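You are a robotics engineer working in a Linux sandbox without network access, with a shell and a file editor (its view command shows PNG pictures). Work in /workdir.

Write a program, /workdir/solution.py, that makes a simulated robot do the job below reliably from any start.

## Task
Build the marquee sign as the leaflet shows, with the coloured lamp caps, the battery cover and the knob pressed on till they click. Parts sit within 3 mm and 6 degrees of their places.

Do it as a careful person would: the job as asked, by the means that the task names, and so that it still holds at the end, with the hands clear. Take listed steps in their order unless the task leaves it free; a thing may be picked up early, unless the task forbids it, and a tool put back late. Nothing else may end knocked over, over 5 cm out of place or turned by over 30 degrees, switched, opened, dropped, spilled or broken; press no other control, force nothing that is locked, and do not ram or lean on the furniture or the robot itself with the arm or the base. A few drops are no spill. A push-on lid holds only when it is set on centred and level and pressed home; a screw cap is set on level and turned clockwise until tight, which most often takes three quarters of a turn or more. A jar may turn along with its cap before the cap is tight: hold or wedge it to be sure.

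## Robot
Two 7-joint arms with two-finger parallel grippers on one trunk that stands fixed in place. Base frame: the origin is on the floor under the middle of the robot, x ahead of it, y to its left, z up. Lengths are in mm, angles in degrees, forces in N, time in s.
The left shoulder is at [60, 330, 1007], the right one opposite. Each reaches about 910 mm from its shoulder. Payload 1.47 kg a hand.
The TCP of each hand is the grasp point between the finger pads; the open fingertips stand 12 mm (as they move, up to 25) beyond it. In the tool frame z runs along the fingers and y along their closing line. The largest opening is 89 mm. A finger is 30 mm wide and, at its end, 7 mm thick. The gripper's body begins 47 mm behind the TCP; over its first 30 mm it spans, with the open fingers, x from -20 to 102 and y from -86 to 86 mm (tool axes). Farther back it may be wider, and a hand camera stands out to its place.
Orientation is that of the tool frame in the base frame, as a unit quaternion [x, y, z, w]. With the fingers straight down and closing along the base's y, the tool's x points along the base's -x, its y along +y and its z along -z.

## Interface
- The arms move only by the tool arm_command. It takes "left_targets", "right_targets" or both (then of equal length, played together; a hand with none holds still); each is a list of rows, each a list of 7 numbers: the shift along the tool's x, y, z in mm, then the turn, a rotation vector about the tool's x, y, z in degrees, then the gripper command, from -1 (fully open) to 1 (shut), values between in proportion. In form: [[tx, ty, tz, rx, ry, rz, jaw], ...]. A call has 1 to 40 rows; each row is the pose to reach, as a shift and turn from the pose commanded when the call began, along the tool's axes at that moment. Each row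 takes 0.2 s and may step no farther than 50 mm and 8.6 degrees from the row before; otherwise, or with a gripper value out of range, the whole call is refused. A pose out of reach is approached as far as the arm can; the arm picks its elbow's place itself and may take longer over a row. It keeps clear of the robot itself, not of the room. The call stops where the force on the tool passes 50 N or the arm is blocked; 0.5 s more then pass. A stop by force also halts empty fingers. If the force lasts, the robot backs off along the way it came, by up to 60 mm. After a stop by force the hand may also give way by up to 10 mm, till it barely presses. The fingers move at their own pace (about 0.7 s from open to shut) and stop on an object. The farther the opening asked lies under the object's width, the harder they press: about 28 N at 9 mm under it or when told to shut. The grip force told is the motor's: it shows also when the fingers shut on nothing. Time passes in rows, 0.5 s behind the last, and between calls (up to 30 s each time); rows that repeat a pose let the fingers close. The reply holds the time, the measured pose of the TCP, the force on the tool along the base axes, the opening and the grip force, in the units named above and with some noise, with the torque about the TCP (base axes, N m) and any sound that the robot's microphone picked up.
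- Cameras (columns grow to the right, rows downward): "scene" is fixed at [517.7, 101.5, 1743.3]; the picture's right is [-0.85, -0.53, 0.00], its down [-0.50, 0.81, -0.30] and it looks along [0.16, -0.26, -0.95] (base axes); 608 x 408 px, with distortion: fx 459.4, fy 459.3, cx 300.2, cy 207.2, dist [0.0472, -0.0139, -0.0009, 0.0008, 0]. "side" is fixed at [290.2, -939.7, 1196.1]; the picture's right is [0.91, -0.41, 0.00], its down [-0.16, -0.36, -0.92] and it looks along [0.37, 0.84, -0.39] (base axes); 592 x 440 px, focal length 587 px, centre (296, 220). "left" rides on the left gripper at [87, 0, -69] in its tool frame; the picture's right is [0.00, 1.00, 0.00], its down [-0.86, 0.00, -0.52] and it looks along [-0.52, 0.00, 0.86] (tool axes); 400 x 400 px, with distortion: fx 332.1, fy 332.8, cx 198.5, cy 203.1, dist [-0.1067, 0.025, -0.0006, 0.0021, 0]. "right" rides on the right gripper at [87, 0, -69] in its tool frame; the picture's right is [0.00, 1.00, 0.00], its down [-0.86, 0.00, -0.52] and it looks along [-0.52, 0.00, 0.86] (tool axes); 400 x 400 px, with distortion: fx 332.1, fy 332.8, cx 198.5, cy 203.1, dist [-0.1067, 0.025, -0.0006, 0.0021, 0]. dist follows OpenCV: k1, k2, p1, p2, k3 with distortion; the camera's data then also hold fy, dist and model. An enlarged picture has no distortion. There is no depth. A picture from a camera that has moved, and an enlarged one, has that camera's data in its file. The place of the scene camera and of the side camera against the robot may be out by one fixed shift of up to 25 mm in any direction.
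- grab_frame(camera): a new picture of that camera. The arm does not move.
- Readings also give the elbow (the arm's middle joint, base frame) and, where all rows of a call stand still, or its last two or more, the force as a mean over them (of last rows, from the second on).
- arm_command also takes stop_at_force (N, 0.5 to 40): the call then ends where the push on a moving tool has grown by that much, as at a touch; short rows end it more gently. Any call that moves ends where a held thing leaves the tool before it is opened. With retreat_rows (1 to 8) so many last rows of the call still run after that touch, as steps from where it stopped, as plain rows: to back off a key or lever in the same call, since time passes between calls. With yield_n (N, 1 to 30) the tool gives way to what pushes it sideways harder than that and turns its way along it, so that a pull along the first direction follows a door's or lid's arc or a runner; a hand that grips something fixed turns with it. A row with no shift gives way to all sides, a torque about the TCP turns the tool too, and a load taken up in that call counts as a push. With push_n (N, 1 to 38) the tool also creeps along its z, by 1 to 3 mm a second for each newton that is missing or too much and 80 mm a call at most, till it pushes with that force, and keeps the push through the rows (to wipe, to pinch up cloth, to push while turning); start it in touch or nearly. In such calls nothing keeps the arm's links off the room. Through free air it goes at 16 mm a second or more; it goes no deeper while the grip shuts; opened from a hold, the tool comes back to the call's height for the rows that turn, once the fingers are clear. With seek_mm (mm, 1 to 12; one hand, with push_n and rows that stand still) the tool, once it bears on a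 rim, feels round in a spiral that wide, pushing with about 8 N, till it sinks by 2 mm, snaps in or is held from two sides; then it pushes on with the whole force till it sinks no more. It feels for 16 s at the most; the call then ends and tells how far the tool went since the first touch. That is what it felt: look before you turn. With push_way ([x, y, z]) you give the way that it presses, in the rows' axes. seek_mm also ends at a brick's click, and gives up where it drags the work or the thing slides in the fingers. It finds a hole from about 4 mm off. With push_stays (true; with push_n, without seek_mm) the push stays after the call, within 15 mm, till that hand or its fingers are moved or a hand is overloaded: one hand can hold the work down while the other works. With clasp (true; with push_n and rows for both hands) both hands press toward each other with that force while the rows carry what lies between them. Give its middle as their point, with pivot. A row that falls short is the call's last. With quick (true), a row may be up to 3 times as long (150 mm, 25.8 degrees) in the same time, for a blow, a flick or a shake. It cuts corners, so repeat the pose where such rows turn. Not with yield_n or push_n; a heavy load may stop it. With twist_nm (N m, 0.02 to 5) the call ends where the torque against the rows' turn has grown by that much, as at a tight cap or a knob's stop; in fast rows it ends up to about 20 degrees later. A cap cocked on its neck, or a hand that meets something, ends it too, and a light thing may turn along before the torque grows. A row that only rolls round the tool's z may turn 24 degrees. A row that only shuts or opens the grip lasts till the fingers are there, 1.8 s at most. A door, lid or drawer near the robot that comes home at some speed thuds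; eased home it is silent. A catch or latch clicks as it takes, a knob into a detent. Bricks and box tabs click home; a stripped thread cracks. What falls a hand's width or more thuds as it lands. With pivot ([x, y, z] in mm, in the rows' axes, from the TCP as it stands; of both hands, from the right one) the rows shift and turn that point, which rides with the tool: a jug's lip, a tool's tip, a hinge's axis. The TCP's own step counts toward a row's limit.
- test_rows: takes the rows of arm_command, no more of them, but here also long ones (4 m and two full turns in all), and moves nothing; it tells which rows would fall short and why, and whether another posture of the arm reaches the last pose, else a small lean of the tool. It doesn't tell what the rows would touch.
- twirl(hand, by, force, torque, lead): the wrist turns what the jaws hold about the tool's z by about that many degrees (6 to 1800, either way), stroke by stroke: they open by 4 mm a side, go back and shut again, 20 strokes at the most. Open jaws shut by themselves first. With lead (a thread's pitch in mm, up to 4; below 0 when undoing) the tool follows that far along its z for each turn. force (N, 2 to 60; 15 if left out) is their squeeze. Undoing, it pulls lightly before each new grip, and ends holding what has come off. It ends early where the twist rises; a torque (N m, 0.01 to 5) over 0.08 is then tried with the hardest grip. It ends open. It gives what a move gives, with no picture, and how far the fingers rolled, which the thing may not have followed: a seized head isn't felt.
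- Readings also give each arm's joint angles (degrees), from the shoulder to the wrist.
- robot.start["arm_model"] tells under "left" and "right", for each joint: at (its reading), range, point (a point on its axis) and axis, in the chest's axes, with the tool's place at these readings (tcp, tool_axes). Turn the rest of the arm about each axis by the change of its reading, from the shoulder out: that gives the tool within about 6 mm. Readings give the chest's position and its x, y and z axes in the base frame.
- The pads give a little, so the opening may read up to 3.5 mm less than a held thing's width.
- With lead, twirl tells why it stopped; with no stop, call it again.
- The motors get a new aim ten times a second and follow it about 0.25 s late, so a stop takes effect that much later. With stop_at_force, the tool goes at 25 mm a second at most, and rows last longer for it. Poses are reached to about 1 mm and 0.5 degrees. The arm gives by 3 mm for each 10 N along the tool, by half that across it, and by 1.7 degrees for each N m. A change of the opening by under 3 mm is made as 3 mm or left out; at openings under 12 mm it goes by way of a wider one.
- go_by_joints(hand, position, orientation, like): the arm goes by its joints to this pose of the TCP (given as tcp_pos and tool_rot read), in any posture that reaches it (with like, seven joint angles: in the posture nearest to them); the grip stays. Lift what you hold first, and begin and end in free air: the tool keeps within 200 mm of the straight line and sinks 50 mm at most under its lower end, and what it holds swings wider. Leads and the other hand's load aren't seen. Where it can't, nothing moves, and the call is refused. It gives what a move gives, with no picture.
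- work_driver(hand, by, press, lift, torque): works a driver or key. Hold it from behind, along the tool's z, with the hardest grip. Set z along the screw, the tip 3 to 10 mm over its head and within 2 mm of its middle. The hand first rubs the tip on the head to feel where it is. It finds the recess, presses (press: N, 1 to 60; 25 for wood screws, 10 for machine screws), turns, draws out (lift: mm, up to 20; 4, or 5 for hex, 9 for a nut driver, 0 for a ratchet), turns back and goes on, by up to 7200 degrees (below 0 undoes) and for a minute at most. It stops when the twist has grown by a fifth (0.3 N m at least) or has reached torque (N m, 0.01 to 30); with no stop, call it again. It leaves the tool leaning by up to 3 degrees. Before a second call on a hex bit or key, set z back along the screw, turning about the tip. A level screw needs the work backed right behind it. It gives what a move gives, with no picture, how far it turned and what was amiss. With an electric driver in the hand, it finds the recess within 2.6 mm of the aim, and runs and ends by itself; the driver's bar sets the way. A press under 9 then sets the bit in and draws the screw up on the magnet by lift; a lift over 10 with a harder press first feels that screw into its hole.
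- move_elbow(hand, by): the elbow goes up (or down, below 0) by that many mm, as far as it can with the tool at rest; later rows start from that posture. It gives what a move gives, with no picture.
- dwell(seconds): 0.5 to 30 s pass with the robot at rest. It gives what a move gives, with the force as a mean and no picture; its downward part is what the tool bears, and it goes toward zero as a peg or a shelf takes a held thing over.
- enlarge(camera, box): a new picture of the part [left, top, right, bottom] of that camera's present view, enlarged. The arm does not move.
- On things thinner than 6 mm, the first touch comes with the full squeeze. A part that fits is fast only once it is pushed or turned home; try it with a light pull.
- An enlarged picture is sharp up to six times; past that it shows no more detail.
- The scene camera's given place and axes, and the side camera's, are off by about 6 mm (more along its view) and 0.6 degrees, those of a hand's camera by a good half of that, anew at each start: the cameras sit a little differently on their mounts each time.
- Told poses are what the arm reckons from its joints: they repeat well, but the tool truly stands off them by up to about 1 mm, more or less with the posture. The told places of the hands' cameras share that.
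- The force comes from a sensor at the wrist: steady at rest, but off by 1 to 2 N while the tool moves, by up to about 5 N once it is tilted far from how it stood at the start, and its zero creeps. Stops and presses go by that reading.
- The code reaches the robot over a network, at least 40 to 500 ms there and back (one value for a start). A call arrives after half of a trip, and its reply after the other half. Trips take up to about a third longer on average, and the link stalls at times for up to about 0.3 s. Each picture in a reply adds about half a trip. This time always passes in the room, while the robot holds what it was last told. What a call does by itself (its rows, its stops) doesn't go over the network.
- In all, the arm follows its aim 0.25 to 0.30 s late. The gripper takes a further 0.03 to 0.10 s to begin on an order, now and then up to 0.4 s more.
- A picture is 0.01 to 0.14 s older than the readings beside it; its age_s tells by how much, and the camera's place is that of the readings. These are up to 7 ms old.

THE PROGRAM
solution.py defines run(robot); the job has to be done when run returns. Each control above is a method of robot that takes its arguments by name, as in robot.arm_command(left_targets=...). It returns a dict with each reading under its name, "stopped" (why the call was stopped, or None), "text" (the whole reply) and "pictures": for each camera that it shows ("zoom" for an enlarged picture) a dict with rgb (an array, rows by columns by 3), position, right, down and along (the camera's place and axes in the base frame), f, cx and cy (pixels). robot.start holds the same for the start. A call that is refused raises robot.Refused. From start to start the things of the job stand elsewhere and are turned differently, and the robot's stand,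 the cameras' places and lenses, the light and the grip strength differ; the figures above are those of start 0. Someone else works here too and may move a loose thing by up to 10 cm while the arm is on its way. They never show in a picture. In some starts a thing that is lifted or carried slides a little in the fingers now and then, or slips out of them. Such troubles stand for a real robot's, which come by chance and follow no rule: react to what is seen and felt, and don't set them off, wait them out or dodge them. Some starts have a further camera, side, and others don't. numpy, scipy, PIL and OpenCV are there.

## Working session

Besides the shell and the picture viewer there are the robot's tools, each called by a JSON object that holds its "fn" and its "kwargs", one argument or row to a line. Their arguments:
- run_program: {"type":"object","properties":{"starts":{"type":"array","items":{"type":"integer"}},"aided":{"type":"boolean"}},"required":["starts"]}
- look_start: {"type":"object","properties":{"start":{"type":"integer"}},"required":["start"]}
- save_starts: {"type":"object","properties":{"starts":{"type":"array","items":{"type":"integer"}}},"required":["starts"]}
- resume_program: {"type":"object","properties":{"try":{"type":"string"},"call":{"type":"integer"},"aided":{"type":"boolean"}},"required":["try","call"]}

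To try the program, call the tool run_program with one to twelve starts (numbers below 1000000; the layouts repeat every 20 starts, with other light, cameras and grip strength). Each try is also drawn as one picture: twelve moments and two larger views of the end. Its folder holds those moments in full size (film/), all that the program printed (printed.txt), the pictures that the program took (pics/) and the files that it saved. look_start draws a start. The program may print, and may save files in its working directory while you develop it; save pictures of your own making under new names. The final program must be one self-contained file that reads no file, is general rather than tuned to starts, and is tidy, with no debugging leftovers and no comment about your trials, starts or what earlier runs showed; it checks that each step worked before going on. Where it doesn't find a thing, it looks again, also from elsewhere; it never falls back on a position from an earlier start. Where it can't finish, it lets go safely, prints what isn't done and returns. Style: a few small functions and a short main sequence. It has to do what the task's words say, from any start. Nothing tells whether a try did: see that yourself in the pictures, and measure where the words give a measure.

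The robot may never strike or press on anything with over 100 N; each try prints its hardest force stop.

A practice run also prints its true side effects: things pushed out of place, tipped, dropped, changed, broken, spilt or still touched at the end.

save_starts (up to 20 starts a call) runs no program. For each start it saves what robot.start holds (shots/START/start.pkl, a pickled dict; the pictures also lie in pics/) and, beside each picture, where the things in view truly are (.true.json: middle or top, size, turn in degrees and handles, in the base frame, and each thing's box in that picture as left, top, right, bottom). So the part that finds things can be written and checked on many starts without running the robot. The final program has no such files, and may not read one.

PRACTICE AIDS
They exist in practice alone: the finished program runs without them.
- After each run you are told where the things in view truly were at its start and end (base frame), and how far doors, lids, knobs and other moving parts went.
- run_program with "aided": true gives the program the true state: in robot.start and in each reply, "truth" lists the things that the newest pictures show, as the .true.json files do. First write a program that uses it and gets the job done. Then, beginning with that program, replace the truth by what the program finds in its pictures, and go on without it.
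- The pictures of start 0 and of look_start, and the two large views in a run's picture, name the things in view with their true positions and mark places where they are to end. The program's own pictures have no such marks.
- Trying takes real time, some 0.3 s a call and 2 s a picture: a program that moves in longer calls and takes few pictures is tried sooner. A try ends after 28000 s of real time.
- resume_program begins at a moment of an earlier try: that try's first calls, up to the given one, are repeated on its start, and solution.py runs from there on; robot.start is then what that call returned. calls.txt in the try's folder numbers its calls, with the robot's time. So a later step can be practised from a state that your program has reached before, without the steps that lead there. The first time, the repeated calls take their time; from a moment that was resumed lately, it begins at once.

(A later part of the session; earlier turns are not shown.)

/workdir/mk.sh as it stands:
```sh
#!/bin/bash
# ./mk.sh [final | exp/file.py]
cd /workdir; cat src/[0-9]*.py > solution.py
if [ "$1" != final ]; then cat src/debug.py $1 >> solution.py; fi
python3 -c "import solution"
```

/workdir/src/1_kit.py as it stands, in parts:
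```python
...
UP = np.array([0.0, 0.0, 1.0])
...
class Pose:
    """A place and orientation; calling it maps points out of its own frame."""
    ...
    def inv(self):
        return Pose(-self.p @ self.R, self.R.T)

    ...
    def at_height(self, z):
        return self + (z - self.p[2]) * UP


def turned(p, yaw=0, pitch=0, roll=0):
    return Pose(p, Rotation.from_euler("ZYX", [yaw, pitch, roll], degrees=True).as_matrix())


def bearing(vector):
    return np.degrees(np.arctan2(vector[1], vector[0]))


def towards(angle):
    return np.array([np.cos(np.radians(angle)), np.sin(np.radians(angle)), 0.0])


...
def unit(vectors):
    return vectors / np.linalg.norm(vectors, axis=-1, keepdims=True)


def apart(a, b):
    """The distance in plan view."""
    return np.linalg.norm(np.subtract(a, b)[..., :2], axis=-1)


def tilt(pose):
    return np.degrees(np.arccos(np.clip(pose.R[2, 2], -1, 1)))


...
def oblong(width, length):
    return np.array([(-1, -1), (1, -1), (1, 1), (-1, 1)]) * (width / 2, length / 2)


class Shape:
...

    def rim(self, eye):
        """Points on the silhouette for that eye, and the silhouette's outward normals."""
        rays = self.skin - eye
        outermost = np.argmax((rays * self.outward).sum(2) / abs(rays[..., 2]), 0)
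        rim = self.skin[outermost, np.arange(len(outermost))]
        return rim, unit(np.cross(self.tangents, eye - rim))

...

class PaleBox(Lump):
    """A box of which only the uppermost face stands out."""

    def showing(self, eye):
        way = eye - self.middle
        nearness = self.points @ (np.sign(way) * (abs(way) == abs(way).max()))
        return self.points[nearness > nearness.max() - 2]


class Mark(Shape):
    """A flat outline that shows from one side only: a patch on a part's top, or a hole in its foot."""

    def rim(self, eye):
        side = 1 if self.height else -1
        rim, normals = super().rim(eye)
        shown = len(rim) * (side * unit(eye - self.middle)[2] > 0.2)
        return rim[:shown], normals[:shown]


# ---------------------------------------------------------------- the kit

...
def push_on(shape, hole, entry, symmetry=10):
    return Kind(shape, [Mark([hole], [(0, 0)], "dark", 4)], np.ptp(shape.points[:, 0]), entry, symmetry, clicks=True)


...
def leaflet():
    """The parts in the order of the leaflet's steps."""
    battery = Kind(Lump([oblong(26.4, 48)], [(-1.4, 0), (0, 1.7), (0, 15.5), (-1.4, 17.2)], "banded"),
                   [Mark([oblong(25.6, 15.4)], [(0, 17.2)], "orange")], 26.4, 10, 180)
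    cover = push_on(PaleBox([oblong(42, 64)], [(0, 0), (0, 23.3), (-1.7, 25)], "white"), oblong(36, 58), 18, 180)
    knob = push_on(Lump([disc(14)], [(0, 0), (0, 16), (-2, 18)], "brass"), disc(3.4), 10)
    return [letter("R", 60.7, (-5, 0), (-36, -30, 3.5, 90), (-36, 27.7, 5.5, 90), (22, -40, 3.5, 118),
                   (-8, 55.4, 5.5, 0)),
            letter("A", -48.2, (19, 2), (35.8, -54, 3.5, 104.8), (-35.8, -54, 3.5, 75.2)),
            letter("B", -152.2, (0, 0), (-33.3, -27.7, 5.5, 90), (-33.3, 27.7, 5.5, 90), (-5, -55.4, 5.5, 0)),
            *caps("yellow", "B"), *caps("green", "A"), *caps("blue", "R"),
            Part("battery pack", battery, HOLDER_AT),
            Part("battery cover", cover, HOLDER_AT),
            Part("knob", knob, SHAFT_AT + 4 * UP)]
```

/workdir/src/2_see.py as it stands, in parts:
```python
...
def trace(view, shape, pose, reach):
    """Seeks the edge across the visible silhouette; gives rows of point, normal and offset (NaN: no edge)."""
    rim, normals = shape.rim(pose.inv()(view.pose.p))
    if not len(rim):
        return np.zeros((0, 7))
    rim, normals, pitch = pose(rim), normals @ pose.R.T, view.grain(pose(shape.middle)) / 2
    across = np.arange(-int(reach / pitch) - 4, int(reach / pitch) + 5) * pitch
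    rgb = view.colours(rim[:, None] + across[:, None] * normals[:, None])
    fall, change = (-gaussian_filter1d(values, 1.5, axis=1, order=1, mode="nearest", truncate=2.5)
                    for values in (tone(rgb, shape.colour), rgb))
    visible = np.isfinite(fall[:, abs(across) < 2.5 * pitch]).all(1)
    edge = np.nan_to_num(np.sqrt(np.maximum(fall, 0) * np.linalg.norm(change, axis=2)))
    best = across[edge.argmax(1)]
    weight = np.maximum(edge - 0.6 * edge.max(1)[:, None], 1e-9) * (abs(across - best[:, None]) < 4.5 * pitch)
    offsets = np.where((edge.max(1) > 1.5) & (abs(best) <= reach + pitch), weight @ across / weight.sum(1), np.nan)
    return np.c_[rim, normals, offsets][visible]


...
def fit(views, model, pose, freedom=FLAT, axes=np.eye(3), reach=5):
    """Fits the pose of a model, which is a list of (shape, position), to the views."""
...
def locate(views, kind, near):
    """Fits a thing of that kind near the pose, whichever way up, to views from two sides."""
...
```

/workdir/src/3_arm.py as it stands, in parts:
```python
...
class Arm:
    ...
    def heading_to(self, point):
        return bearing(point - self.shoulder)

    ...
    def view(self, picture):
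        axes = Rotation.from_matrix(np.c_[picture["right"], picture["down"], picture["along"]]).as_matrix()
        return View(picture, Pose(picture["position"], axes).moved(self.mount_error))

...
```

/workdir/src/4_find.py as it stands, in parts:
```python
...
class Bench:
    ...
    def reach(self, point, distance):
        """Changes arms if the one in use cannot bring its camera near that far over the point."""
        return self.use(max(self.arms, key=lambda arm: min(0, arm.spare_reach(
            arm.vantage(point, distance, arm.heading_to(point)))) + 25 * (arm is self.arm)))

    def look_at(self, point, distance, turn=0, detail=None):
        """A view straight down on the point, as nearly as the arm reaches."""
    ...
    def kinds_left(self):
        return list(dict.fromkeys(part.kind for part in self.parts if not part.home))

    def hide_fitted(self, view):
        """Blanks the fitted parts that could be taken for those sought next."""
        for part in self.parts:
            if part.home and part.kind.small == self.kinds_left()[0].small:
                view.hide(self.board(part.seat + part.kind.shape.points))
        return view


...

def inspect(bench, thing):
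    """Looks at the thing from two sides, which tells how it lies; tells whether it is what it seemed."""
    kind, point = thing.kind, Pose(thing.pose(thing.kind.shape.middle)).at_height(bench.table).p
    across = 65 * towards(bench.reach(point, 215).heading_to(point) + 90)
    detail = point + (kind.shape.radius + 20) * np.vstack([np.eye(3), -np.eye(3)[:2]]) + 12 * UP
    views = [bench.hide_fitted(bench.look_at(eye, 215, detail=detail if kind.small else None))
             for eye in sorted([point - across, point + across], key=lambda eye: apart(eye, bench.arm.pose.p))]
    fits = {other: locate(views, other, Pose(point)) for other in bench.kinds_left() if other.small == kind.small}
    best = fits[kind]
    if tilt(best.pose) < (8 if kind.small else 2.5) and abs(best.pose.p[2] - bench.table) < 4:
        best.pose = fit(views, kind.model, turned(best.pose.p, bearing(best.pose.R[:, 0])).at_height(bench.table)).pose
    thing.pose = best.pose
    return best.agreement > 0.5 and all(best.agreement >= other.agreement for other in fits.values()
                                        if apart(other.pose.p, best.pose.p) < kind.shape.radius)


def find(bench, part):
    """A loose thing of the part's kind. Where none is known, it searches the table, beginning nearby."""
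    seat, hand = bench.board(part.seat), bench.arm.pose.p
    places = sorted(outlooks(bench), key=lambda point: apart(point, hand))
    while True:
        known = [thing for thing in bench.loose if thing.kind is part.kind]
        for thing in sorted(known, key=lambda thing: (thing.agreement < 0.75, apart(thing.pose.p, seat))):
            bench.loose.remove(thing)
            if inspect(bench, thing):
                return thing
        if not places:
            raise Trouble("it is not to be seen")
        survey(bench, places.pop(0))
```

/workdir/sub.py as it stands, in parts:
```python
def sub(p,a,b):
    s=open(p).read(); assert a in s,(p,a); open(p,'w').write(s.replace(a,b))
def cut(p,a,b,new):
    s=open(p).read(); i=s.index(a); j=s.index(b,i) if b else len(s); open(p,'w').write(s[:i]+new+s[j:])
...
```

```bash
cd /workdir; cat src/5_plan.py src/6_job.py; cat src/debug.py; cat exp/tail.py; cat dev.py sv.py sub.py
```

```text
# ---------------------------------------------------------------- planning

LEANS = (LEAN, 42, 15, 0, -15, 60)


def choose(options, check, least=-2000):
    """The best of the (merit, option) pairs, after the slow check has added its own merit, which is at most 0."""
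    best = least, None
    for merit, option in sorted(options, key=lambda pair: -pair[0]):
        if merit > best[0]:
            best = max(best, (merit + check(option), option), key=lambda pair: pair[0])
    return best


def comfort(bench, arm, tool):
    """The merit of a tool pose for the arm."""
    twist = abs(wrap(heading_of(tool) - arm.heading_to(tool.p)))
    reach = min(arm.spare_reach(tool), arm.spare_reach(tool.at_height(bench.clear)))
    return 20 * min(reach, 0) - twist ** 2 / 100 - abs(lean_of(tool) - LEAN) if twist < 100 and reach > -4 else -np.inf


def roominess(tool, opening, obstacles):
    room = hand_room(tool, opening, obstacles)
    return 10 * min(room - 4, 0) + 100 * min(room, 0)


def breadth(kind, held):
    """The width between the fingers of a thing that has this pose in the tool frame."""
    return np.ptp(held(kind.shape.points)[:, 1]) if kind.small else kind.width


def grips(bench, thing, lean):
    """The (merit, tool pose) pairs with that lean in which the thing can be gripped where it lies."""
    kind, pose = thing.kind, thing.pose
    if not kind.small:
        return [(back / 5 - 3 * k, pose * leaning(grip[:3] - back * towards(grip[3] + turn), grip[3] + turn, lean))
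                for (k, grip), turn, back in product(enumerate(kind.grips), (0, 180), (5, 0))]
    points = pose(kind.shape.points)
    widths = np.array([np.ptp(points @ towards(heading + 90)) for heading in range(360)])
    narrowest = np.nonzero(widths == minimum_filter1d(widths, 61, mode="wrap"))[0]
    foot = Pose(pose(kind.shape.middle)).at_height(max(points[:, 2].min(), bench.table)).p
    return [(-15 * extra, leaning(foot + (2.7 + extra) * UP, heading, lean))
            for heading, extra in product(narrowest if np.ptp(widths) > 2 else range(0, 360, 10), (0, 3, 6))]


def seatings(bench, arm, part, held):
    """The (merit, tool pose) pairs that put the part, held like this, on its seat."""
    turns = range(0, 360, part.kind.symmetry) if abs(breadth(part.kind, held) - part.kind.width) < 5 else []
    return [(0, bench.board * turned(part.seat, turn) * held.inv()) for turn in turns]


def restings(bench, arm, part, held):
    """The (merit, tool pose) pairs that lay the part on a free place: best upright, or else with its top outward."""
    kind, obstacles, options = part.kind, bench.obstacles()[::5], []
    places = sorted(bench.clearings, key=lambda place: abs(apart(place, arm.shoulder) - 580)
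                    - 20 * min(apart(obstacles, place).min() - kind.shape.radius, 30))
    for place, turn, lean in product(places[:2], (0, -45, 45, -90, 90), LEANS):
        tool = leaning(place + 2 * UP, arm.heading_to(place) + turn, lean)
        pose = tool * held
        lift = max(place[2] - pose(kind.shape.points)[:, 2].min(), 0)
        axis, period = (2, 360) if tilt(pose) > 35 else (1, kind.symmetry)
        askew = abs(wrap(bearing(pose.R[:, axis]) - arm.heading_to(place), period))
        options.append((-4 * max(tilt(pose) - 15 * kind.small, 0) - 1.3 * askew,
                        tool + (*(place - pose(kind.shape.middle))[:2], lift)))
    return options


def best_end(bench, arm, part, held, ends):
    """The best of the (merit, tool pose) pairs that `ends` gives."""
    obstacles, opening = bench.obstacles(), breadth(part.kind, held) + 6
    return choose([(merit + comfort(bench, arm, tool), tool) for merit, tool in ends(bench, arm, part, held)],
                  lambda tool: roominess(tool, opening, obstacles))


def plan(bench, part, thing, ends, leans, least):
    """The arm and the grip that bring the thing best to one of the ends; None if there is no good way."""
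    obstacles = np.vstack([bench.obstacles(), thing.pose(thing.kind.shape.points)])

    def check(option):
        arm, tool = option
        held = tool.inv() * thing.pose
        merit = roominess(tool, breadth(thing.kind, held) + 9, obstacles)
        return merit + best_end(bench, arm, part, held, ends)[0] if merit > -350 else -np.inf

    return choose([(merit + comfort(bench, arm, tool) - 20 * (arm is not bench.arm), (arm, tool))
                   for lean in leans for merit, tool in grips(bench, thing, lean) for arm in bench.arms], check, least)[1]


# ---------------------------------------------------------------- the job

ATTEMPTS = 10


def check_hold(arm, held):
    if abs(arm.width + 1 - breadth(held.kind, held.pose)) > 4.5:
        raise Trouble(f"the fingers are {arm.width:.0f} mm apart")


def pick(bench, thing, arm, tool):
    """Takes a last look at the thing, grips it and lifts it."""
    bench.use(arm)
    kind, held = thing.kind, Thing(thing.kind, tool.inv() * thing.pose)
    above = (np.ptp(thing.pose(kind.shape.points)[:, 2]) + 6) * UP
    arm.opening = opening = breadth(kind, held.pose) + 9
    arm.travel(tool + above, bench.clear)
    if arm.lower((tool + above).p[2], 5):
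        raise Trouble("something is in the way")
    found = fit([bench.hide_fitted(arm.hide_fingers(arm.look()))], kind.model, thing.pose)
    if found.agreement < 0.45:
        raise Trouble("it is no longer where it was seen")
    tool = found.pose * held.pose.inv() if kind.symmetry > 90 else tool + (found.pose.p - thing.pose.p)
    arm.settle(tool + above, 0.8)
    if arm.lower(tool.p[2], 4):
        if arm.pose.p[2] > tool.p[2] + 4:
            raise Trouble("the fingers met something")
        arm.go(arm.aim + UP)
    arm.grip(0)
    if abs(arm.width + 1 - breadth(kind, held.pose)) > 4.5:
        arm.grip(opening)
        raise Trouble("the fingers did not close on it")
    held.pose += (tool.p - arm.pose.p) @ tool.R * (1, 0, 1)
    bench.held = held
    if abs(thing.pose.p[2] - bench.table) < 1:
        bench.clearings.append(thing.pose.p)
    arm.rise(bench.clear)


def release(bench):
    bench.arm.grip(bench.arm.width + 7)
    bench.held = None


def align(bench, part):
    """Looks at the held part and at the board; gives the tool pose that seats it, or None if the board has moved."""
    arm, held, kind = bench.arm, bench.held, part.kind
    tool = best_end(bench, arm, part, held.pose, seatings)[1]
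    if not tool:
        raise Trouble("its seat is out of reach")
    seat = bench.board.inv() * tool * held.pose
    arm.travel((tool + -35 * towards(heading_of(tool))).at_height(bench.clear + 15), bench.clear)
    check_hold(arm, held)
    view = arm.look() if kind.small else arm.hide_fingers(arm.look())
    play = np.array([5, 3, 0, 0, 0, 0] if kind.small else [5, 3, 1.5, 0, 2, 1])
    found = fit([view], kind.model, arm.pose * held.pose, play, turned(ORIGIN, heading_of(tool)).R)
    if found.agreement < 0.45:
        raise Trouble("it has shifted in the fingers")
    held.pose = arm.pose.inv() * found.pose
    arm.hide_fingers(view).hide(found.pose(kind.shape.points))
    board = fit([view], bench.fittings() + [(BOARD, ORIGIN)], bench.board)
    if board.agreement < 0.45:
        return find_board(bench)
    bench.board = board.pose
    return bench.board * seat * held.pose.inv()


def set_down(bench, part):
    """Lowers the held part onto its seat, feeling around in small circles where it catches; tells if it went on."""
    arm, tool = bench.arm, align(bench, part)
    if not tool:
        return False
    arm.go(tool.at_height(bench.clear), tool + (part.kind.entry + 10) * UP)
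    arm.settle(tool + (part.kind.entry + 5) * UP)
    for radius in (0.8, 1.5, 2.2, 3, 0):
        arm.lower(tool.p[2] - 4)
        check_hold(arm, bench.held)
        if arm.pose.p[2] - tool.p[2] < 2.5 + part.kind.entry / 4.5:
            return True
        centre = arm.aim + -3.5 * UP
        arm.play([centre] + [centre + radius * towards(a) for a in range(0, 400, 36)] + [centre])
        arm.play([centre.at_height(arm.pose.p[2])])
    return False


def press_home(bench, part):
    """Presses on the part's top with the shut fingertips, till it clicks or, if it has no catch, lies flush."""
    top = bench.board(part.seat + (*part.kind.pad, part.kind.shape.height))
    arm = bench.arm
    for _ in range(2):
        clicks, proud = arm.clicks, feel(bench, top, 5 if part.kind.clicks else 11)
        if not part.kind.clicks and abs(proud) < 1.5:
            return
        arm.press(41 if part.kind.clicks and proud < 6 else 10)
        if arm.clicks > clicks:
            return
    raise Trouble("it does not go home")


def on_seat(bench, part, thing):
    pose = bench.board.inv() * thing.pose
    return (apart(pose.p, part.seat) < 3 and abs(pose.p[2] - part.seat[2]) < 3.5 and tilt(pose) < 8
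            and abs(wrap(bearing(pose.R[:, 0]), part.kind.symmetry)) < 6)


def fit_part(bench, part):
    thing = find(bench, part)
    if on_seat(bench, part, thing):
        return press_home(bench, part)
    upright = tilt(thing.pose) < 8 or not part.kind.small
    direct = upright and plan(bench, part, thing, seatings, LEANS[:2], -250)
    grip = direct or plan(bench, part, thing, restings, LEANS, -1200)
    if not grip:
        raise Trouble("the fingers cannot get at it")
    pick(bench, thing, *grip)
    if not direct:
        raise Trouble("it has to be laid down and gripped anew")
    clicks = bench.arm.clicks
    if not any(set_down(bench, part) for _ in range(2)):
        raise Trouble("it does not go onto its seat")
    release(bench)
    if bench.arm.clicks == clicks:
        press_home(bench, part)


def let_go(bench, part):
    """Lays what the hand still holds on a free place."""
    arm = bench.arm
    if bench.held:
        arm.rise(bench.clear)
    if bench.held and arm.width > 8:
        tool = best_end(bench, arm, part, bench.held.pose, restings)[1] or arm.aim.at_height(bench.table)
        arm.travel(tool, bench.clear + 10)
        arm.lower(tool.p[2] - 6, 3)
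        release(bench)
    bench.held = None


def persist(bench, name, step, part=None):
    """Repeats a step till it works; after a trouble it lets go and looks at what has happened."""
    reason = None
    for _ in range(ATTEMPTS):
        try:
            if reason and part:
                let_go(bench, part)
                survey(bench, bench.arm.pose.at_height(bench.table).p)
            return step()
        except (Trouble, bench.arm.robot.Refused) as trouble:
            reason = trouble
            print("retry", name, trouble)
    raise Trouble(f"{name}: {reason}")


def prepare(bench):
    for arm in bench.arms:
        arm.rise(bench.clear)
        arm.park()
    gauge_board(bench)
    calibrate(bench, bench.arm)
    for point in outlooks(bench)[:2]:
        survey(bench, point)
    calibrate(bench, next(arm for arm in bench.arms if arm is not bench.arm))
    survey(bench, outlooks(bench)[2])


def run(robot):
    bench = Bench(robot)
    try:
        persist(bench, "back board", lambda: prepare(bench))
        for part in bench.parts:
            persist(bench, part.name, lambda: fit_part(bench, part), part)
            part.home = True
    except Trouble as trouble:
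        print("Stopped at", trouble)
    bench.arm.rise(bench.clear + 50)
    bench.arm.park()


# ---- development logging
import pickle as _pk, time as _time, sys as _sys, traceback as _tb
_S = dict(n=0, truth=[], views=[], t=0, out=[])
def _log(*a):
    _S["out"].append(f"[{_S['n']} {_S['t']:.0f}s] " + " ".join(str(x) for x in a))
def _r(x, d=1): return np.round(np.asarray(x, float), d).tolist()
def _ps(p): return f"{_r(p.p)} yaw {bearing(p.R[:, 0]):.1f} tilt {tilt(p):.1f}"
def _ts(t): return f"{_r(t.p)} h {wrap(heading_of(t)):.0f} l {lean_of(t):.0f}"
def _near(p, d=25):
    return [(t["name"][:10], *t["centre"], t["yaw"], t["tilt"]) for t in _S["truth"] if np.hypot(*(np.array(t["centre"]) - p)[:2]) < d and abs(t["centre"][2] - p[2] - 10) < 32]
class _Spy:
    def __init__(s, robot): s._r, s.start, s.Refused = robot, robot.start, robot.Refused
    def __getattr__(s, name):
        def call(**kw):
            r = getattr(s._r, name)(**kw); _S["n"] += 1; _S["t"] = r.get("t", _S["t"])
            if r.get("pictures"): _S["truth"] = r.get("truth", [])
            if r.get("heard"): _log("   heard", r["heard"], r.get("left_contact_force" if "left_targets" in kw else "right_contact_force"))
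            if r.get("stopped") and "as much as was asked" not in r["stopped"]: _log("   STOPPED", r["stopped"], r.get("left_tcp_pos" if "left_targets" in kw else "right_tcp_pos"))
            _S["last"] = r if "t" in r else _S.get("last")
            return r
        return call
def _wrap(owner, name, after):
    f = owner[name] if isinstance(owner, dict) else getattr(owner, name)
    def g(*a, **k):
        try: r = f(*a, **k)
        except Trouble as t:
            if not hasattr(t, "told"): _log("  !!", name, t); t.told = 1
            raise
        after(r, *a, **k); return r
    owner.__setitem__(name, g) if isinstance(owner, dict) else setattr(owner, name, g)
def _view(v, arm, *a, **k):
    _S["views"].append(dict(n=_S["n"], png=cv2.imencode(".png", np.nan_to_num(v.rgb).round().clip(0, 255).astype(np.uint8))[1], nan=np.packbits(np.isnan(v.rgb[..., 0])), cam=(v.pose.p, v.pose.R), f=v.f, c=v.centre, tool=(arm.pose.p, arm.pose.R), w=arm.width, truth=_S["truth"], by=_caller(3), hand=arm.hand, fits=[]))
    v.rec = _S["views"][-1]
def _caller(k):
    f = _sys._getframe(k)
    while f.f_code.co_name.startswith("<") or f.f_code.co_name in ("g", "look_at"): f = f.f_back
    return f.f_code.co_name
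def _kn(k): return next(p.name for p in _S["bench"].parts if p.kind is k or p.kind.shape is k).rstrip(" 1")
def _fit(r, v, m, g, *a, **k):
    by = _caller(3)
    if by in ("survey", "locate", "calibrate"): return
    name = _kn(m[0][0]) if len(m) < 3 else "board"
    for x in v: x.rec["fits"].append((name, r.pose.p, r.pose.R, r.agreement))
    _log("   fit", by, name, _ps(r.pose), f"ag {r.agreement:.2f} ev {r.evidence}", "d", _r(r.pose.p - g.p), _near(r.pose.p, 14) if len(m) < 3 else "")
def _locate(r, v, k, n):
    if r.agreement:
        for x in v: x.rec["fits"].append((_kn(k), r.pose.p, r.pose.R, r.agreement))
        _log("   locate", _kn(k), _ps(r.pose), f"ag {r.agreement:.2f} ev {r.evidence}", _near(r.pose.p))
def _state(b):
    return dict(n=_S["n"], board=(b.board.p, b.board.R), home=[p.home for p in b.parts], err=[a.mount_error.copy() for a in b.arms], arm=b.arms.index(b.arm), clearings=list(b.clearings))
_G = globals()
_wrap(Bench, "__init__", lambda r, b, *a: _S.update(bench=b))
_wrap(Arm, "look", _view)
_wrap(View, "hide", lambda r, v, *a: v.rec.update(nan=np.packbits(np.isnan(v.rgb[..., 0]))))
_wrap(Arm, "lower", lambda r, a, z, *x, **k: r and _log("   touch", _caller(3), _r(a.pose.p), "above aim", _r(a.pose.p[2] - z), _r(a.force), a.width))
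_wrap(_G, "feel", lambda r, *a: _log("   feel", _r(r)))
_wrap(_G, "find_board", lambda r, b, *a: _log("board", _ps(b.board)))
_wrap(_G, "calibrate", lambda r, b, a: _log("calib", a.hand, _r(a.mount_error, 2), _ps(b.board)))
_wrap(_G, "survey", lambda r, b, p: _log("survey", b.arm.hand, _r(p, 0), "; ".join(f"{_kn(t.kind)} {t.pose.p[0]:.0f},{t.pose.p[1]:.0f} {t.agreement:.2f}" for t in b.loose)))
_wrap(_G, "find", lambda r, b, p: _log(p.name, "FOUND", _ps(r.pose), _near(r.pose.p)))
_wrap(_G, "plan", lambda r, b, p, t, e, *a: _log("   plan", e.__name__, r and (r[0].hand, _ts(r[1]))))
_wrap(_G, "fit", _fit)
_wrap(_G, "locate", _locate)
_wrap(_G, "pick", lambda r, b, *a: _log("   picked", b.arm.width))
_wrap(_G, "release", lambda r, b: _log("   released", _ts(b.arm.pose), _r(_S["last"][b.arm.hand + "_joint angles"], 0)))
_wrap(_G, "fit_part", lambda r, b, p: (_log("DONE", p.name), _S["states"].append(_state(b))))
_wrap(_G, "prepare", lambda r, b: _S["states"].append(_state(b)))
_run, _print = run, print
def print(*a):
    _log("PRINT", *a); _print(*a)
def run(robot):
    _S.update(n=0, truth=[], views=[], t=0, out=[], states=[]); t0 = _time.time(); c0 = _time.process_time()
    try: _G.get("_main", _run)(_Spy(robot))
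    except Exception:
        _log(_tb.format_exc()); raise
    finally:
        _log(f"wall {_time.time() - t0:.0f} from {_time.strftime('%H:%M:%S', _time.gmtime(t0))} cpu {_time.process_time() - c0:.0f} views {len(_S['views'])}")
        open("log.txt", "w").write("\n".join(_S["out"]) + "\n"); _pk.dump(_S["views"], open("views.pkl", "wb")); _pk.dump(_S["states"], open("states.pkl", "wb"))


_leaflet = leaflet
def leaflet():
    return _leaflet()[-3:]
import pickle,sys,types,glob
import numpy as np
np.set_printoptions(precision=2,suppress=True,linewidth=170)
m=types.ModuleType('sol');sys.modules['sol']=m
exec(compile(''.join(open(f).read() for f in sorted(glob.glob('/workdir/src/[0-9]*.py'))),'sol','exec'),m.__dict__)
from sol import *
def mkview(c,e=np.zeros(6)):
    T=Pose(c['p'],Rotation.from_quat(c['quat']).as_matrix())
    cam=Pose(c['position'],Rotation.from_matrix(np.c_[c['right'],c['down'],c['along']]).as_matrix())
    return View(c,Pose(cam.p+T.R@e[:3],Rotation.from_rotvec(T.R@e[3:],degrees=True).as_matrix()@cam.R))
def draw(v,items,s=2):
    im=cv2.resize(np.nan_to_num(v.rgb[...,::-1],nan=90).clip(0,255).astype(np.uint8),None,fx=s,fy=s,interpolation=cv2.INTER_CUBIC)
    for sh,pose in items:
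        for p in v.pixels(pose(sh.rim(pose.inv()(v.pose.p))[0])): cv2.circle(im,tuple(np.round(p*s+(s-1)/2).astype(int).tolist()),1,(0,255,0),-1)
    return im
def views(run):
    out={}
    for d in pickle.load(open(glob.glob(f'/workdir/runs/{run}/views.pkl')[0] if '_' in run else glob.glob(f'/workdir/runs/{run}*/views.pkl')[0],'rb')):
        v=View.__new__(View);v.pose=Pose(*d['cam']);v.f=d['f'];v.centre=d['c'];v.rgb=(d['rgb'] if 'rgb' in d else cv2.imdecode(d['png'],1)).astype(np.float32)
        h,w=v.rgb.shape[:2]
        v.raw=v.rgb.copy(); v.rgb[np.unpackbits(d['nan'])[:h*w].reshape(h,w)>0]=np.nan;v.tool=Pose(*d['tool']);v.w=d['w'];v.truth=d['truth'];v.by=d.get('by');v.fits=d.get('fits',[]);v.hand=d.get('hand');out[d['n']]=v
    return out
KINDS={p.name.rstrip(' 1'):p.kind for p in leaflet() if p.name[-1] not in '2345'}
def show(v,n='',size=400,items=None):
    if items is None:
        f=[x for x in v.fits if x[0]!='board']
        items=[(s,Pose(x[1],x[2])) for x in sorted(f,key=lambda x:-x[3])[:1] for s,_ in KINDS[x[0]].model]
    im=draw(v,items,size/max(v.rgb.shape[:2])); out=np.zeros((size,size,3),np.uint8); out[:im.shape[0],:im.shape[1]]=im[:size,:size]
    cv2.putText(out,f'{n} {v.by}',(4,16),0,.5,(0,255,255),1); return out
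from dev import *
import tile
# sv.py run from to [cols size]  (several run:from:to allowed)
ims=[]
for a in sys.argv[3:]:
    r,lo,hi=a.split(':')
    ims+=[show(v,n,int(sys.argv[2])) for n,v in views(r).items() if int(lo)<=n<=int(hi)]
tile.tile(ims,int(sys.argv[1]),'v/a.jpg')
def sub(p,a,b):
    s=open(p).read(); assert a in s,(p,a); open(p,'w').write(s.replace(a,b))
def cut(p,a,b,new):
    s=open(p).read(); i=s.index(a); j=s.index(b,i) if b else len(s); open(p,'w').write(s[:i]+new+s[j:])
K,S,A,F,P,J,D=['/workdir/src/'+n+'.py' for n in '1_kit 2_see 3_arm 4_find 5_plan 6_job debug'.split()]
```

```bash
cd /workdir; cat > e.py <<'EOF'
from sub import *
cut(K,'class PaleBox','class Mark','''class Faced(Lump):
    """A box of which only the face toward the eye stands out."""

    def showing(self, eye):
        way = eye - self.middle
        nearness = self.points @ (np.sign(way) * (abs(way) == abs(way).max()))
        return self.points[nearness > nearness.max() - 2]


class Band(Faced):
    """A sleeve around the middle of a box, which does not show from the box's ends."""

    def shows(self, eye):
        return abs(unit(eye - self.middle)[1]) < 0.8


''')
cut(K,'class Mark','# ---------------------------------------------------------------- the kit','''class Hole(Shape):
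    """The mouth of a hole in a part's foot."""

    def shows(self, eye):
        return unit(eye)[2] < -0.2


''')
sub(K,'''    def rim(self, eye):
        """Points on the silhouette''','''    def shows(self, eye):
        return True

    def rim(self, eye):
        """Points on the silhouette''')
sub(K,'Mark([hole]','Hole([hole]')
sub(K,'[Mark([oblong(25.6, 15.4)], [(0, 17.2)], "orange")]','[Band([oblong(25.6, 15.4)], [(0, 0), (0, 17.2)], "orange")]')
sub(K,'PaleBox(','Faced(')
sub(S,'''    rim, normals = shape.rim(pose.inv()(view.pose.p))
    if not len(rim):
        return np.zeros((0, 7))
''','''    eye = pose.inv()(view.pose.p)
    if not shape.shows(eye):
        return np.zeros((0, 7))
    rim, normals = shape.rim(eye)
''')
cut(F,'def inspect','def find(','''def righted(bench, views, kind, pose):
    """The pose made exactly upright, if the thing stands nearly so on the table or on the board."""
    middle = kind.shape.middle
    if tilt(pose) > 90 and kind.small and not kind.clicks:  # the battery pack is the same either way up
        pose = pose * turned(2 * middle, pitch=180)
    for level in (bench.table, bench.board.p[2]):
        if tilt(pose) < (16 if kind.small else 2.5) and abs(pose(middle)[2] - middle[2] - level) < 4:
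            return fit(views, kind.model, turned(pose(middle), bearing(pose.R[:, 0])).at_height(level)).pose
    return pose


def inspect(bench, thing):
    """Looks at the thing from two sides, which tells how it lies; tells whether it is what it seemed."""
    kind, point = thing.kind, Pose(thing.pose(thing.kind.shape.middle)).at_height(bench.table).p
    across = 65 * towards(bench.reach(point, 215).heading_to(point) + 90)
    detail = point + (kind.shape.radius + 20) * np.vstack([np.eye(3), -np.eye(3)[:2]]) + 12 * UP
    views = [bench.hide_fitted(bench.look_at(eye, 215, detail=detail if kind.small else None))
             for eye in sorted([point - across, point + across], key=lambda eye: apart(eye, bench.arm.pose.p))]
    fits = {other: locate(views, other, Pose(point)) for other in bench.kinds_left() if other.small == kind.small}
    best = fits[kind]
    thing.pose = righted(bench, views, kind, best.pose)
    return best.agreement > 0.5 and all(best.agreement >= other.agreement for other in fits.values()
                                        if apart(other.pose.p, best.pose.p) < kind.shape.radius)


''')
EOF
python3 e.py && ./mk.sh
```

```text
(no output)
```

{"fn": "run_program", "kwargs": {
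  "starts": [4,6,7,8,9,10],
  "aided": true
}}

```text
start 4: the program ran to its end; ended at 832 s after 624 calls; force stops 0; side effects: none; picture: runs/012_start4/film.png
truly, at the start (base frame, mm): walnut back board middle [763.0, -180.0, 766.0], turned -90.0 degrees; letter b middle [795.0, 119.0, 752.0], turned -90.0 degrees; letter a middle [627.0, 120.0, 752.0], turned -90.0 degrees; letter r middle [795.0, -484.0, 752.0], turned -90.0 degrees; battery pack middle [660.0, -445.0, 753.0], turned -90.0 degrees; yellow lamp cap middle [571.0, 0.0, 756.0], turned -90.0 degrees; yellow lamp cap middle [571.0, -300.0, 756.0], turned -90.0 degrees; yellow lamp cap middle [627.0, -210.0, 756.0], turned -90.0 degrees; yellow lamp cap middle [571.0, -120.0, 756.0], turned -90.0 degrees; yellow lamp cap middle [627.0, -30.0, 756.0], turned -90.0 degrees; green lamp cap middle [627.0, -330.0, 756.0], turned -90.0 degrees; green lamp cap middle [571.0, -240.0, 756.0], turned -90.0 degrees; green lamp cap middle [627.0, -150.0, 756.0], turned -90.0 degrees; green lamp cap middle [571.0, -60.0, 756.0], turned -90.0 degrees; blue lamp cap middle [571.0, -360.0, 756.0], turned -90.0 degrees; blue lamp cap middle [627.0, -270.0, 756.0], turned -90.0 degrees
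truly, at the end (base frame, mm): walnut back board middle [762.0, -180.0, 766.0], turned -90.0 degrees; letter b middle [763.0, -28.0, 772.0], turned -90.0 degrees; letter a middle [763.0, -131.0, 772.0], turned -90.0 degrees; letter r middle [762.0, -240.0, 772.0], turned -90.0 degrees; battery pack middle [794.0, -342.0, 773.0], turned -90.0 degrees; yellow lamp cap middle [762.0, 6.0, 793.0], turned -87.0 degrees; yellow lamp cap middle [735.0, -60.0, 793.0], turned -72.0 degrees; yellow lamp cap middle [790.0, -56.0, 793.0], turned -78.0 degrees; yellow lamp cap middle [709.0, 6.0, 793.0], turned -74.0 degrees; yellow lamp cap middle [815.0, 6.0, 793.0], turned -83.0 degrees; green lamp cap middle [709.0, -167.0, 793.0], turned -60.0 degrees; green lamp cap middle [709.0, -96.0, 793.0], turned -66.0 degrees; green lamp cap middle [812.0, -131.0, 793.0], turned -93.0 degrees; green lamp cap middle [738.0, -131.0, 793.0], turned -106.0 degrees; blue lamp cap middle [709.0, -267.0, 793.0], turned -85.0 degrees; blue lamp cap middle [815.0, -204.0, 793.0], turned -88.0 degrees
retry letter A the arm does not get there
retry letter B stopped in row 4 (left hand): the held thing left the tool; the commanded pose is now the measured one
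retry knob it has to be laid down and gripped anew

start 6: the program ran to its end; ended at 1012 s after 651 calls; force stops 0; side effects: none; picture: runs/012_start6/film.png
truly, at the start (base frame, mm): walnut back board middle [763.0, -180.0, 766.0], turned -90.0 degrees; letter b middle [795.0, 119.0, 752.0], turned -90.0 degrees; letter a middle [627.0, 120.0, 752.0], turned -90.0 degrees; letter r middle [795.0, -484.0, 752.0], turned -90.0 degrees; battery pack middle [660.0, -445.0, 753.0], turned -90.0 degrees; yellow lamp cap middle [571.0, 0.0, 756.0], turned -90.0 degrees; yellow lamp cap middle [571.0, -300.0, 756.0], turned -90.0 degrees; yellow lamp cap middle [627.0, -210.0, 756.0], turned -90.0 degrees; yellow lamp cap middle [571.0, -120.0, 756.0], turned -90.0 degrees; yellow lamp cap middle [627.0, -30.0, 756.0], turned -90.0 degrees; green lamp cap middle [627.0, -330.0, 756.0], turned -90.0 degrees; green lamp cap middle [571.0, -240.0, 756.0], turned -90.0 degrees; green lamp cap middle [627.0, -150.0, 756.0], turned -90.0 degrees; green lamp cap middle [571.0, -60.0, 756.0], turned -90.0 degrees; blue lamp cap middle [571.0, -360.0, 756.0], turned -90.0 degrees; blue lamp cap middle [627.0, -270.0, 756.0], turned -90.0 degrees
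truly, at the end (base frame, mm): walnut back board middle [764.0, -180.0, 766.0], turned -90.0 degrees; letter b middle [763.0, -28.0, 772.0], turned -90.0 degrees; letter a middle [764.0, -131.0, 772.0], turned -90.0 degrees; letter r middle [764.0, -240.0, 772.0], turned -90.0 degrees; battery pack middle [796.0, -342.0, 773.0], turned -90.0 degrees; yellow lamp cap middle [763.0, 6.0, 793.0], turned -82.0 degrees; yellow lamp cap middle [736.0, -60.0, 793.0], turned -68.0 degrees; yellow lamp cap middle [791.0, -56.0, 793.0], turned -76.0 degrees; yellow lamp cap middle [710.0, 6.0, 793.0], turned -80.0 degrees; yellow lamp cap middle [816.0, 6.0, 793.0], turned -79.0 degrees; green lamp cap middle [711.0, -167.0, 793.0], turned -59.0 degrees; green lamp cap middle [710.0, -96.0, 793.0], turned -61.0 degrees; green lamp cap middle [814.0, -131.0, 793.0], turned -94.0 degrees; green lamp cap middle [740.0, -131.0, 793.0], turned -105.0 degrees; blue lamp cap middle [711.0, -267.0, 793.0], turned -84.0 degrees; blue lamp cap middle [817.0, -204.0, 793.0], turned -93.0 degrees
retry letter A the arm does not get there
retry knob it has to be laid down and gripped anew

start 7: the program ran to its end; ended at 715 s after 371 calls; force stops 0; side effects: none; picture: runs/012_start7/film.png
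truly, at the start (base frame, mm): walnut back board middle [763.0, -180.0, 766.0], turned -90.0 degrees; letter b middle [795.0, 119.0, 752.0], turned -90.0 degrees; letter a middle [627.0, 120.0, 752.0], turned -90.0 degrees; letter r middle [795.0, -484.0, 752.0], turned -90.0 degrees; battery pack middle [660.0, -445.0, 753.0], turned -90.0 degrees; yellow lamp cap middle [571.0, 0.0, 756.0], turned -90.0 degrees; yellow lamp cap middle [571.0, -300.0, 756.0], turned -90.0 degrees; yellow lamp cap middle [627.0, -210.0, 756.0], turned -90.0 degrees; yellow lamp cap middle [571.0, -120.0, 756.0], turned -90.0 degrees; yellow lamp cap middle [627.0, -30.0, 756.0], turned -90.0 degrees; green lamp cap middle [627.0, -330.0, 756.0], turned -90.0 degrees; green lamp cap middle [571.0, -240.0, 756.0], turned -90.0 degrees; green lamp cap middle [627.0, -150.0, 756.0], turned -90.0 degrees; green lamp cap middle [571.0, -60.0, 756.0], turned -90.0 degrees; blue lamp cap middle [571.0, -360.0, 756.0], turned -90.0 degrees; blue lamp cap middle [627.0, -270.0, 756.0], turned -90.0 degrees
truly, at the end (base frame, mm): walnut back board middle [763.0, -180.0, 766.0], turned -90.0 degrees; letter b middle [763.0, -27.0, 772.0], turned -90.0 degrees; letter a middle [763.0, -131.0, 772.0], turned -90.0 degrees; letter r middle [763.0, -240.0, 772.0], turned -90.0 degrees; battery pack middle [660.0, -445.0, 753.0], turned -90.0 degrees; yellow lamp cap middle [571.0, 0.0, 756.0], turned -90.0 degrees; yellow lamp cap middle [571.0, -300.0, 756.0], turned -90.0 degrees; yellow lamp cap middle [627.0, -210.0, 756.0], turned -90.0 degrees; yellow lamp cap middle [571.0, -120.0, 756.0], turned -90.0 degrees; yellow lamp cap middle [627.0, -30.0, 756.0], turned -90.0 degrees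; green lamp cap middle [627.0, -330.0, 756.0], turned -90.0 degrees; green lamp cap middle [571.0, -240.0, 756.0], turned -90.0 degrees; green lamp cap middle [627.0, -150.0, 756.0], turned -90.0 degrees; green lamp cap middle [571.0, -60.0, 756.0], turned -90.0 degrees; blue lamp cap middle [571.0, -360.0, 756.0], turned -90.0 degrees; blue lamp cap middle [627.0, -270.0, 756.0], turned -90.0 degrees
retry letter A the arm does not get there
retry letter B it does not go home
retry letter B it does not go home
retry letter B it does not go home
retry letter B it does not go home
retry letter B it does not go home
retry letter B it does not go home
retry letter B it does not go home
retry letter B it does not go home
retry letter B it does not go home
retry letter B it does not go home
Stopped at letter B: it does not go home

start 8: the program ran to its end; ended at 461 s after 275 calls; force stops 0; side effects: none; picture: runs/012_start8/film.png
truly, at the start (base frame, mm): walnut back board middle [763.0, -180.0, 766.0], turned -90.0 degrees; letter b middle [795.0, 119.0, 752.0], turned -90.0 degrees; letter a middle [627.0, 120.0, 752.0], turned -90.0 degrees; letter r middle [795.0, -484.0, 752.0], turned -90.0 degrees; battery pack middle [660.0, -445.0, 753.0], turned -90.0 degrees; yellow lamp cap middle [571.0, 0.0, 756.0], turned -90.0 degrees; yellow lamp cap middle [571.0, -300.0, 756.0], turned -90.0 degrees; yellow lamp cap middle [627.0, -210.0, 756.0], turned -90.0 degrees; yellow lamp cap middle [571.0, -120.0, 756.0], turned -90.0 degrees; yellow lamp cap middle [627.0, -30.0, 756.0], turned -90.0 degrees; green lamp cap middle [627.0, -330.0, 756.0], turned -90.0 degrees; green lamp cap middle [571.0, -240.0, 756.0], turned -90.0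 degrees; green lamp cap middle [627.0, -150.0, 756.0], turned -90.0 degrees; green lamp cap middle [571.0, -60.0, 756.0], turned -90.0 degrees; blue lamp cap middle [571.0, -360.0, 756.0], turned -90.0 degrees; blue lamp cap middle [627.0, -270.0, 756.0], turned -90.0 degrees
truly, at the end (base frame, mm): walnut back board middle [763.0, -180.0, 766.0], turned -90.0 degrees; letter b middle [795.0, 119.0, 752.0], turned -90.0 degrees; letter a middle [764.0, -131.0, 772.0], turned -90.0 degrees; letter r middle [762.0, -241.0, 772.0], turned -90.0 degrees; battery pack middle [660.0, -445.0, 753.0], turned -90.0 degrees; yellow lamp cap middle [571.0, 0.0, 756.0], turned -90.0 degrees; yellow lamp cap middle [571.0, -300.0, 756.0], turned -90.0 degrees; yellow lamp cap middle [627.0, -210.0, 756.0], turned -90.0 degrees; yellow lamp cap middle [571.0, -120.0, 756.0], turned -90.0 degrees; yellow lamp cap middle [627.0, -30.0, 756.0], turned -90.0 degrees; green lamp cap middle [627.0, -330.0, 756.0], turned -90.0 degrees; green lamp cap middle [571.0, -240.0, 756.0], turned -90.0 degrees; green lamp cap middle [627.0, -150.0, 756.0], turned -90.0 degrees; green lamp cap middle [571.0, -60.0, 756.0], turned -90.0 degrees; blue lamp cap middle [571.0, -360.0, 756.0], turned -90.0 degrees; blue lamp cap middle [627.0, -270.0, 756.0], turned -90.0 degrees
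retry letter R it is no longer where it was seen
retry letter A the arm does not get there
retry letter A the arm does not get there
retry letter A it is not to be seen
retry letter A it is not to be seen
retry letter A the arm does not get there
retry letter A the arm does not get there
retry letter A the arm does not get there
retry letter A the arm does not get there
retry letter A it is not to be seen
retry letter A it is not to be seen
Stopped at letter A: it is not to be seen

start 9: the program ran to its end; ended at 1029 s after 639 calls; force stops 0; side effects: none; picture: runs/012_start9/film.png
truly, at the start (base frame, mm): walnut back board middle [763.0, -180.0, 766.0], turned -90.0 degrees; letter b middle [795.0, 119.0, 752.0], turned -90.0 degrees; letter a middle [627.0, 120.0, 752.0], turned -90.0 degrees; letter r middle [795.0, -484.0, 752.0], turned -90.0 degrees; battery pack middle [660.0, -445.0, 753.0], turned -90.0 degrees; yellow lamp cap middle [571.0, 0.0, 756.0], turned -90.0 degrees; yellow lamp cap middle [571.0, -300.0, 756.0], turned -90.0 degrees; yellow lamp cap middle [627.0, -210.0, 756.0], turned -90.0 degrees; yellow lamp cap middle [571.0, -120.0, 756.0], turned -90.0 degrees; yellow lamp cap middle [627.0, -30.0, 756.0], turned -90.0 degrees; green lamp cap middle [627.0, -330.0, 756.0], turned -90.0 degrees; green lamp cap middle [571.0, -240.0, 756.0], turned -90.0 degrees; green lamp cap middle [627.0, -150.0, 756.0], turned -90.0 degrees; green lamp cap middle [571.0, -60.0, 756.0], turned -90.0 degrees; blue lamp cap middle [571.0, -360.0, 756.0], turned -90.0 degrees; blue lamp cap middle [627.0, -270.0, 756.0], turned -90.0 degrees
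truly, at the end (base frame, mm): walnut back board middle [764.0, -181.0, 766.0], turned -90.0 degrees; letter b middle [764.0, -29.0, 772.0], turned -90.0 degrees; letter a middle [764.0, -132.0, 772.0], turned -90.0 degrees; letter r middle [763.0, -242.0, 772.0], turned -90.0 degrees; battery pack middle [796.0, -343.0, 773.0], turned -90.0 degrees; yellow lamp cap middle [763.0, 5.0, 793.0], turned -83.0 degrees; yellow lamp cap middle [736.0, -60.0, 793.0], turned -72.0 degrees; yellow lamp cap middle [791.0, -56.0, 793.0], turned -78.0 degrees; yellow lamp cap middle [710.0, 5.0, 793.0], turned -81.0 degrees; yellow lamp cap middle [816.0, 5.0, 793.0], turned -83.0 degrees; green lamp cap middle [711.0, -167.0, 793.0], turned -58.0 degrees; green lamp cap middle [710.0, -97.0, 793.0], turned -61.0 degrees; green lamp cap middle [813.0, -132.0, 793.0], turned -90.0 degrees; green lamp cap middle [739.0, -132.0, 793.0], turned -102.0 degrees; blue lamp cap middle [711.0, -268.0, 793.0], turned -88.0 degrees; blue lamp cap middle [817.0, -205.0, 793.0], turned -94.0 degrees
retry letter A the arm does not get there
retry letter A it is not to be seen

start 10: the program ran to its end; ended at 1026 s after 738 calls; force stops 0; side effects: none; picture: runs/012_start10/film.png
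truly, at the start (base frame, mm): walnut back board middle [763.0, -180.0, 766.0], turned -90.0 degrees; letter b middle [795.0, 119.0, 752.0], turned -90.0 degrees; letter a middle [627.0, 120.0, 752.0], turned -90.0 degrees; letter r middle [795.0, -484.0, 752.0], turned -90.0 degrees; battery pack middle [660.0, -445.0, 753.0], turned -90.0 degrees; yellow lamp cap middle [571.0, 0.0, 756.0], turned -90.0 degrees; yellow lamp cap middle [571.0, -300.0, 756.0], turned -90.0 degrees; yellow lamp cap middle [627.0, -210.0, 756.0], turned -90.0 degrees; yellow lamp cap middle [571.0, -120.0, 756.0], turned -90.0 degrees; yellow lamp cap middle [627.0, -30.0, 756.0], turned -90.0 degrees; green lamp cap middle [627.0, -330.0, 756.0], turned -90.0 degrees; green lamp cap middle [571.0, -240.0, 756.0], turned -90.0 degrees; green lamp cap middle [627.0, -150.0, 756.0], turned -90.0 degrees; green lamp cap middle [571.0, -60.0, 756.0], turned -90.0 degrees; blue lamp cap middle [571.0, -360.0, 756.0], turned -90.0 degrees; blue lamp cap middle [627.0, -270.0, 756.0], turned -90.0 degrees
truly, at the end (base frame, mm): walnut back board middle [764.0, -181.0, 766.0], turned -90.0 degrees; letter b middle [762.0, -29.0, 772.0], turned -90.0 degrees; letter a middle [763.0, -132.0, 772.0], turned -89.0 degrees; letter r middle [763.0, -241.0, 772.0], turned -90.0 degrees; battery pack middle [797.0, -342.0, 773.0], turned -90.0 degrees; yellow lamp cap middle [762.0, 5.0, 793.0], turned -88.0 degrees; yellow lamp cap middle [735.0, -60.0, 793.0], turned -68.0 degrees; yellow lamp cap middle [791.0, -56.0, 793.0], turned -75.0 degrees; yellow lamp cap middle [709.0, 5.0, 793.0], turned -77.0 degrees; yellow lamp cap middle [815.0, 6.0, 793.0], turned -79.0 degrees; green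 lamp cap middle [710.0, -167.0, 793.0], turned -63.0 degrees; green lamp cap middle [710.0, -97.0, 793.0], turned -68.0 degrees; green lamp cap middle [813.0, -131.0, 793.0], turned -92.0 degrees; green lamp cap middle [739.0, -132.0, 793.0], turned -100.0 degrees; blue lamp cap middle [711.0, -268.0, 793.0], turned -87.0 degrees; blue lamp cap middle [817.0, -204.0, 793.0], turned -93.0 degrees
retry letter A the arm does not get there
retry letter A it is not to be seen
retry letter A it is not to be seen
retry letter A it is not to be seen
retry letter B stopped in row 4 (left hand): the held thing left the tool; the commanded pose is now the measured one
retry knob it has to be laid down and gripped anew
```

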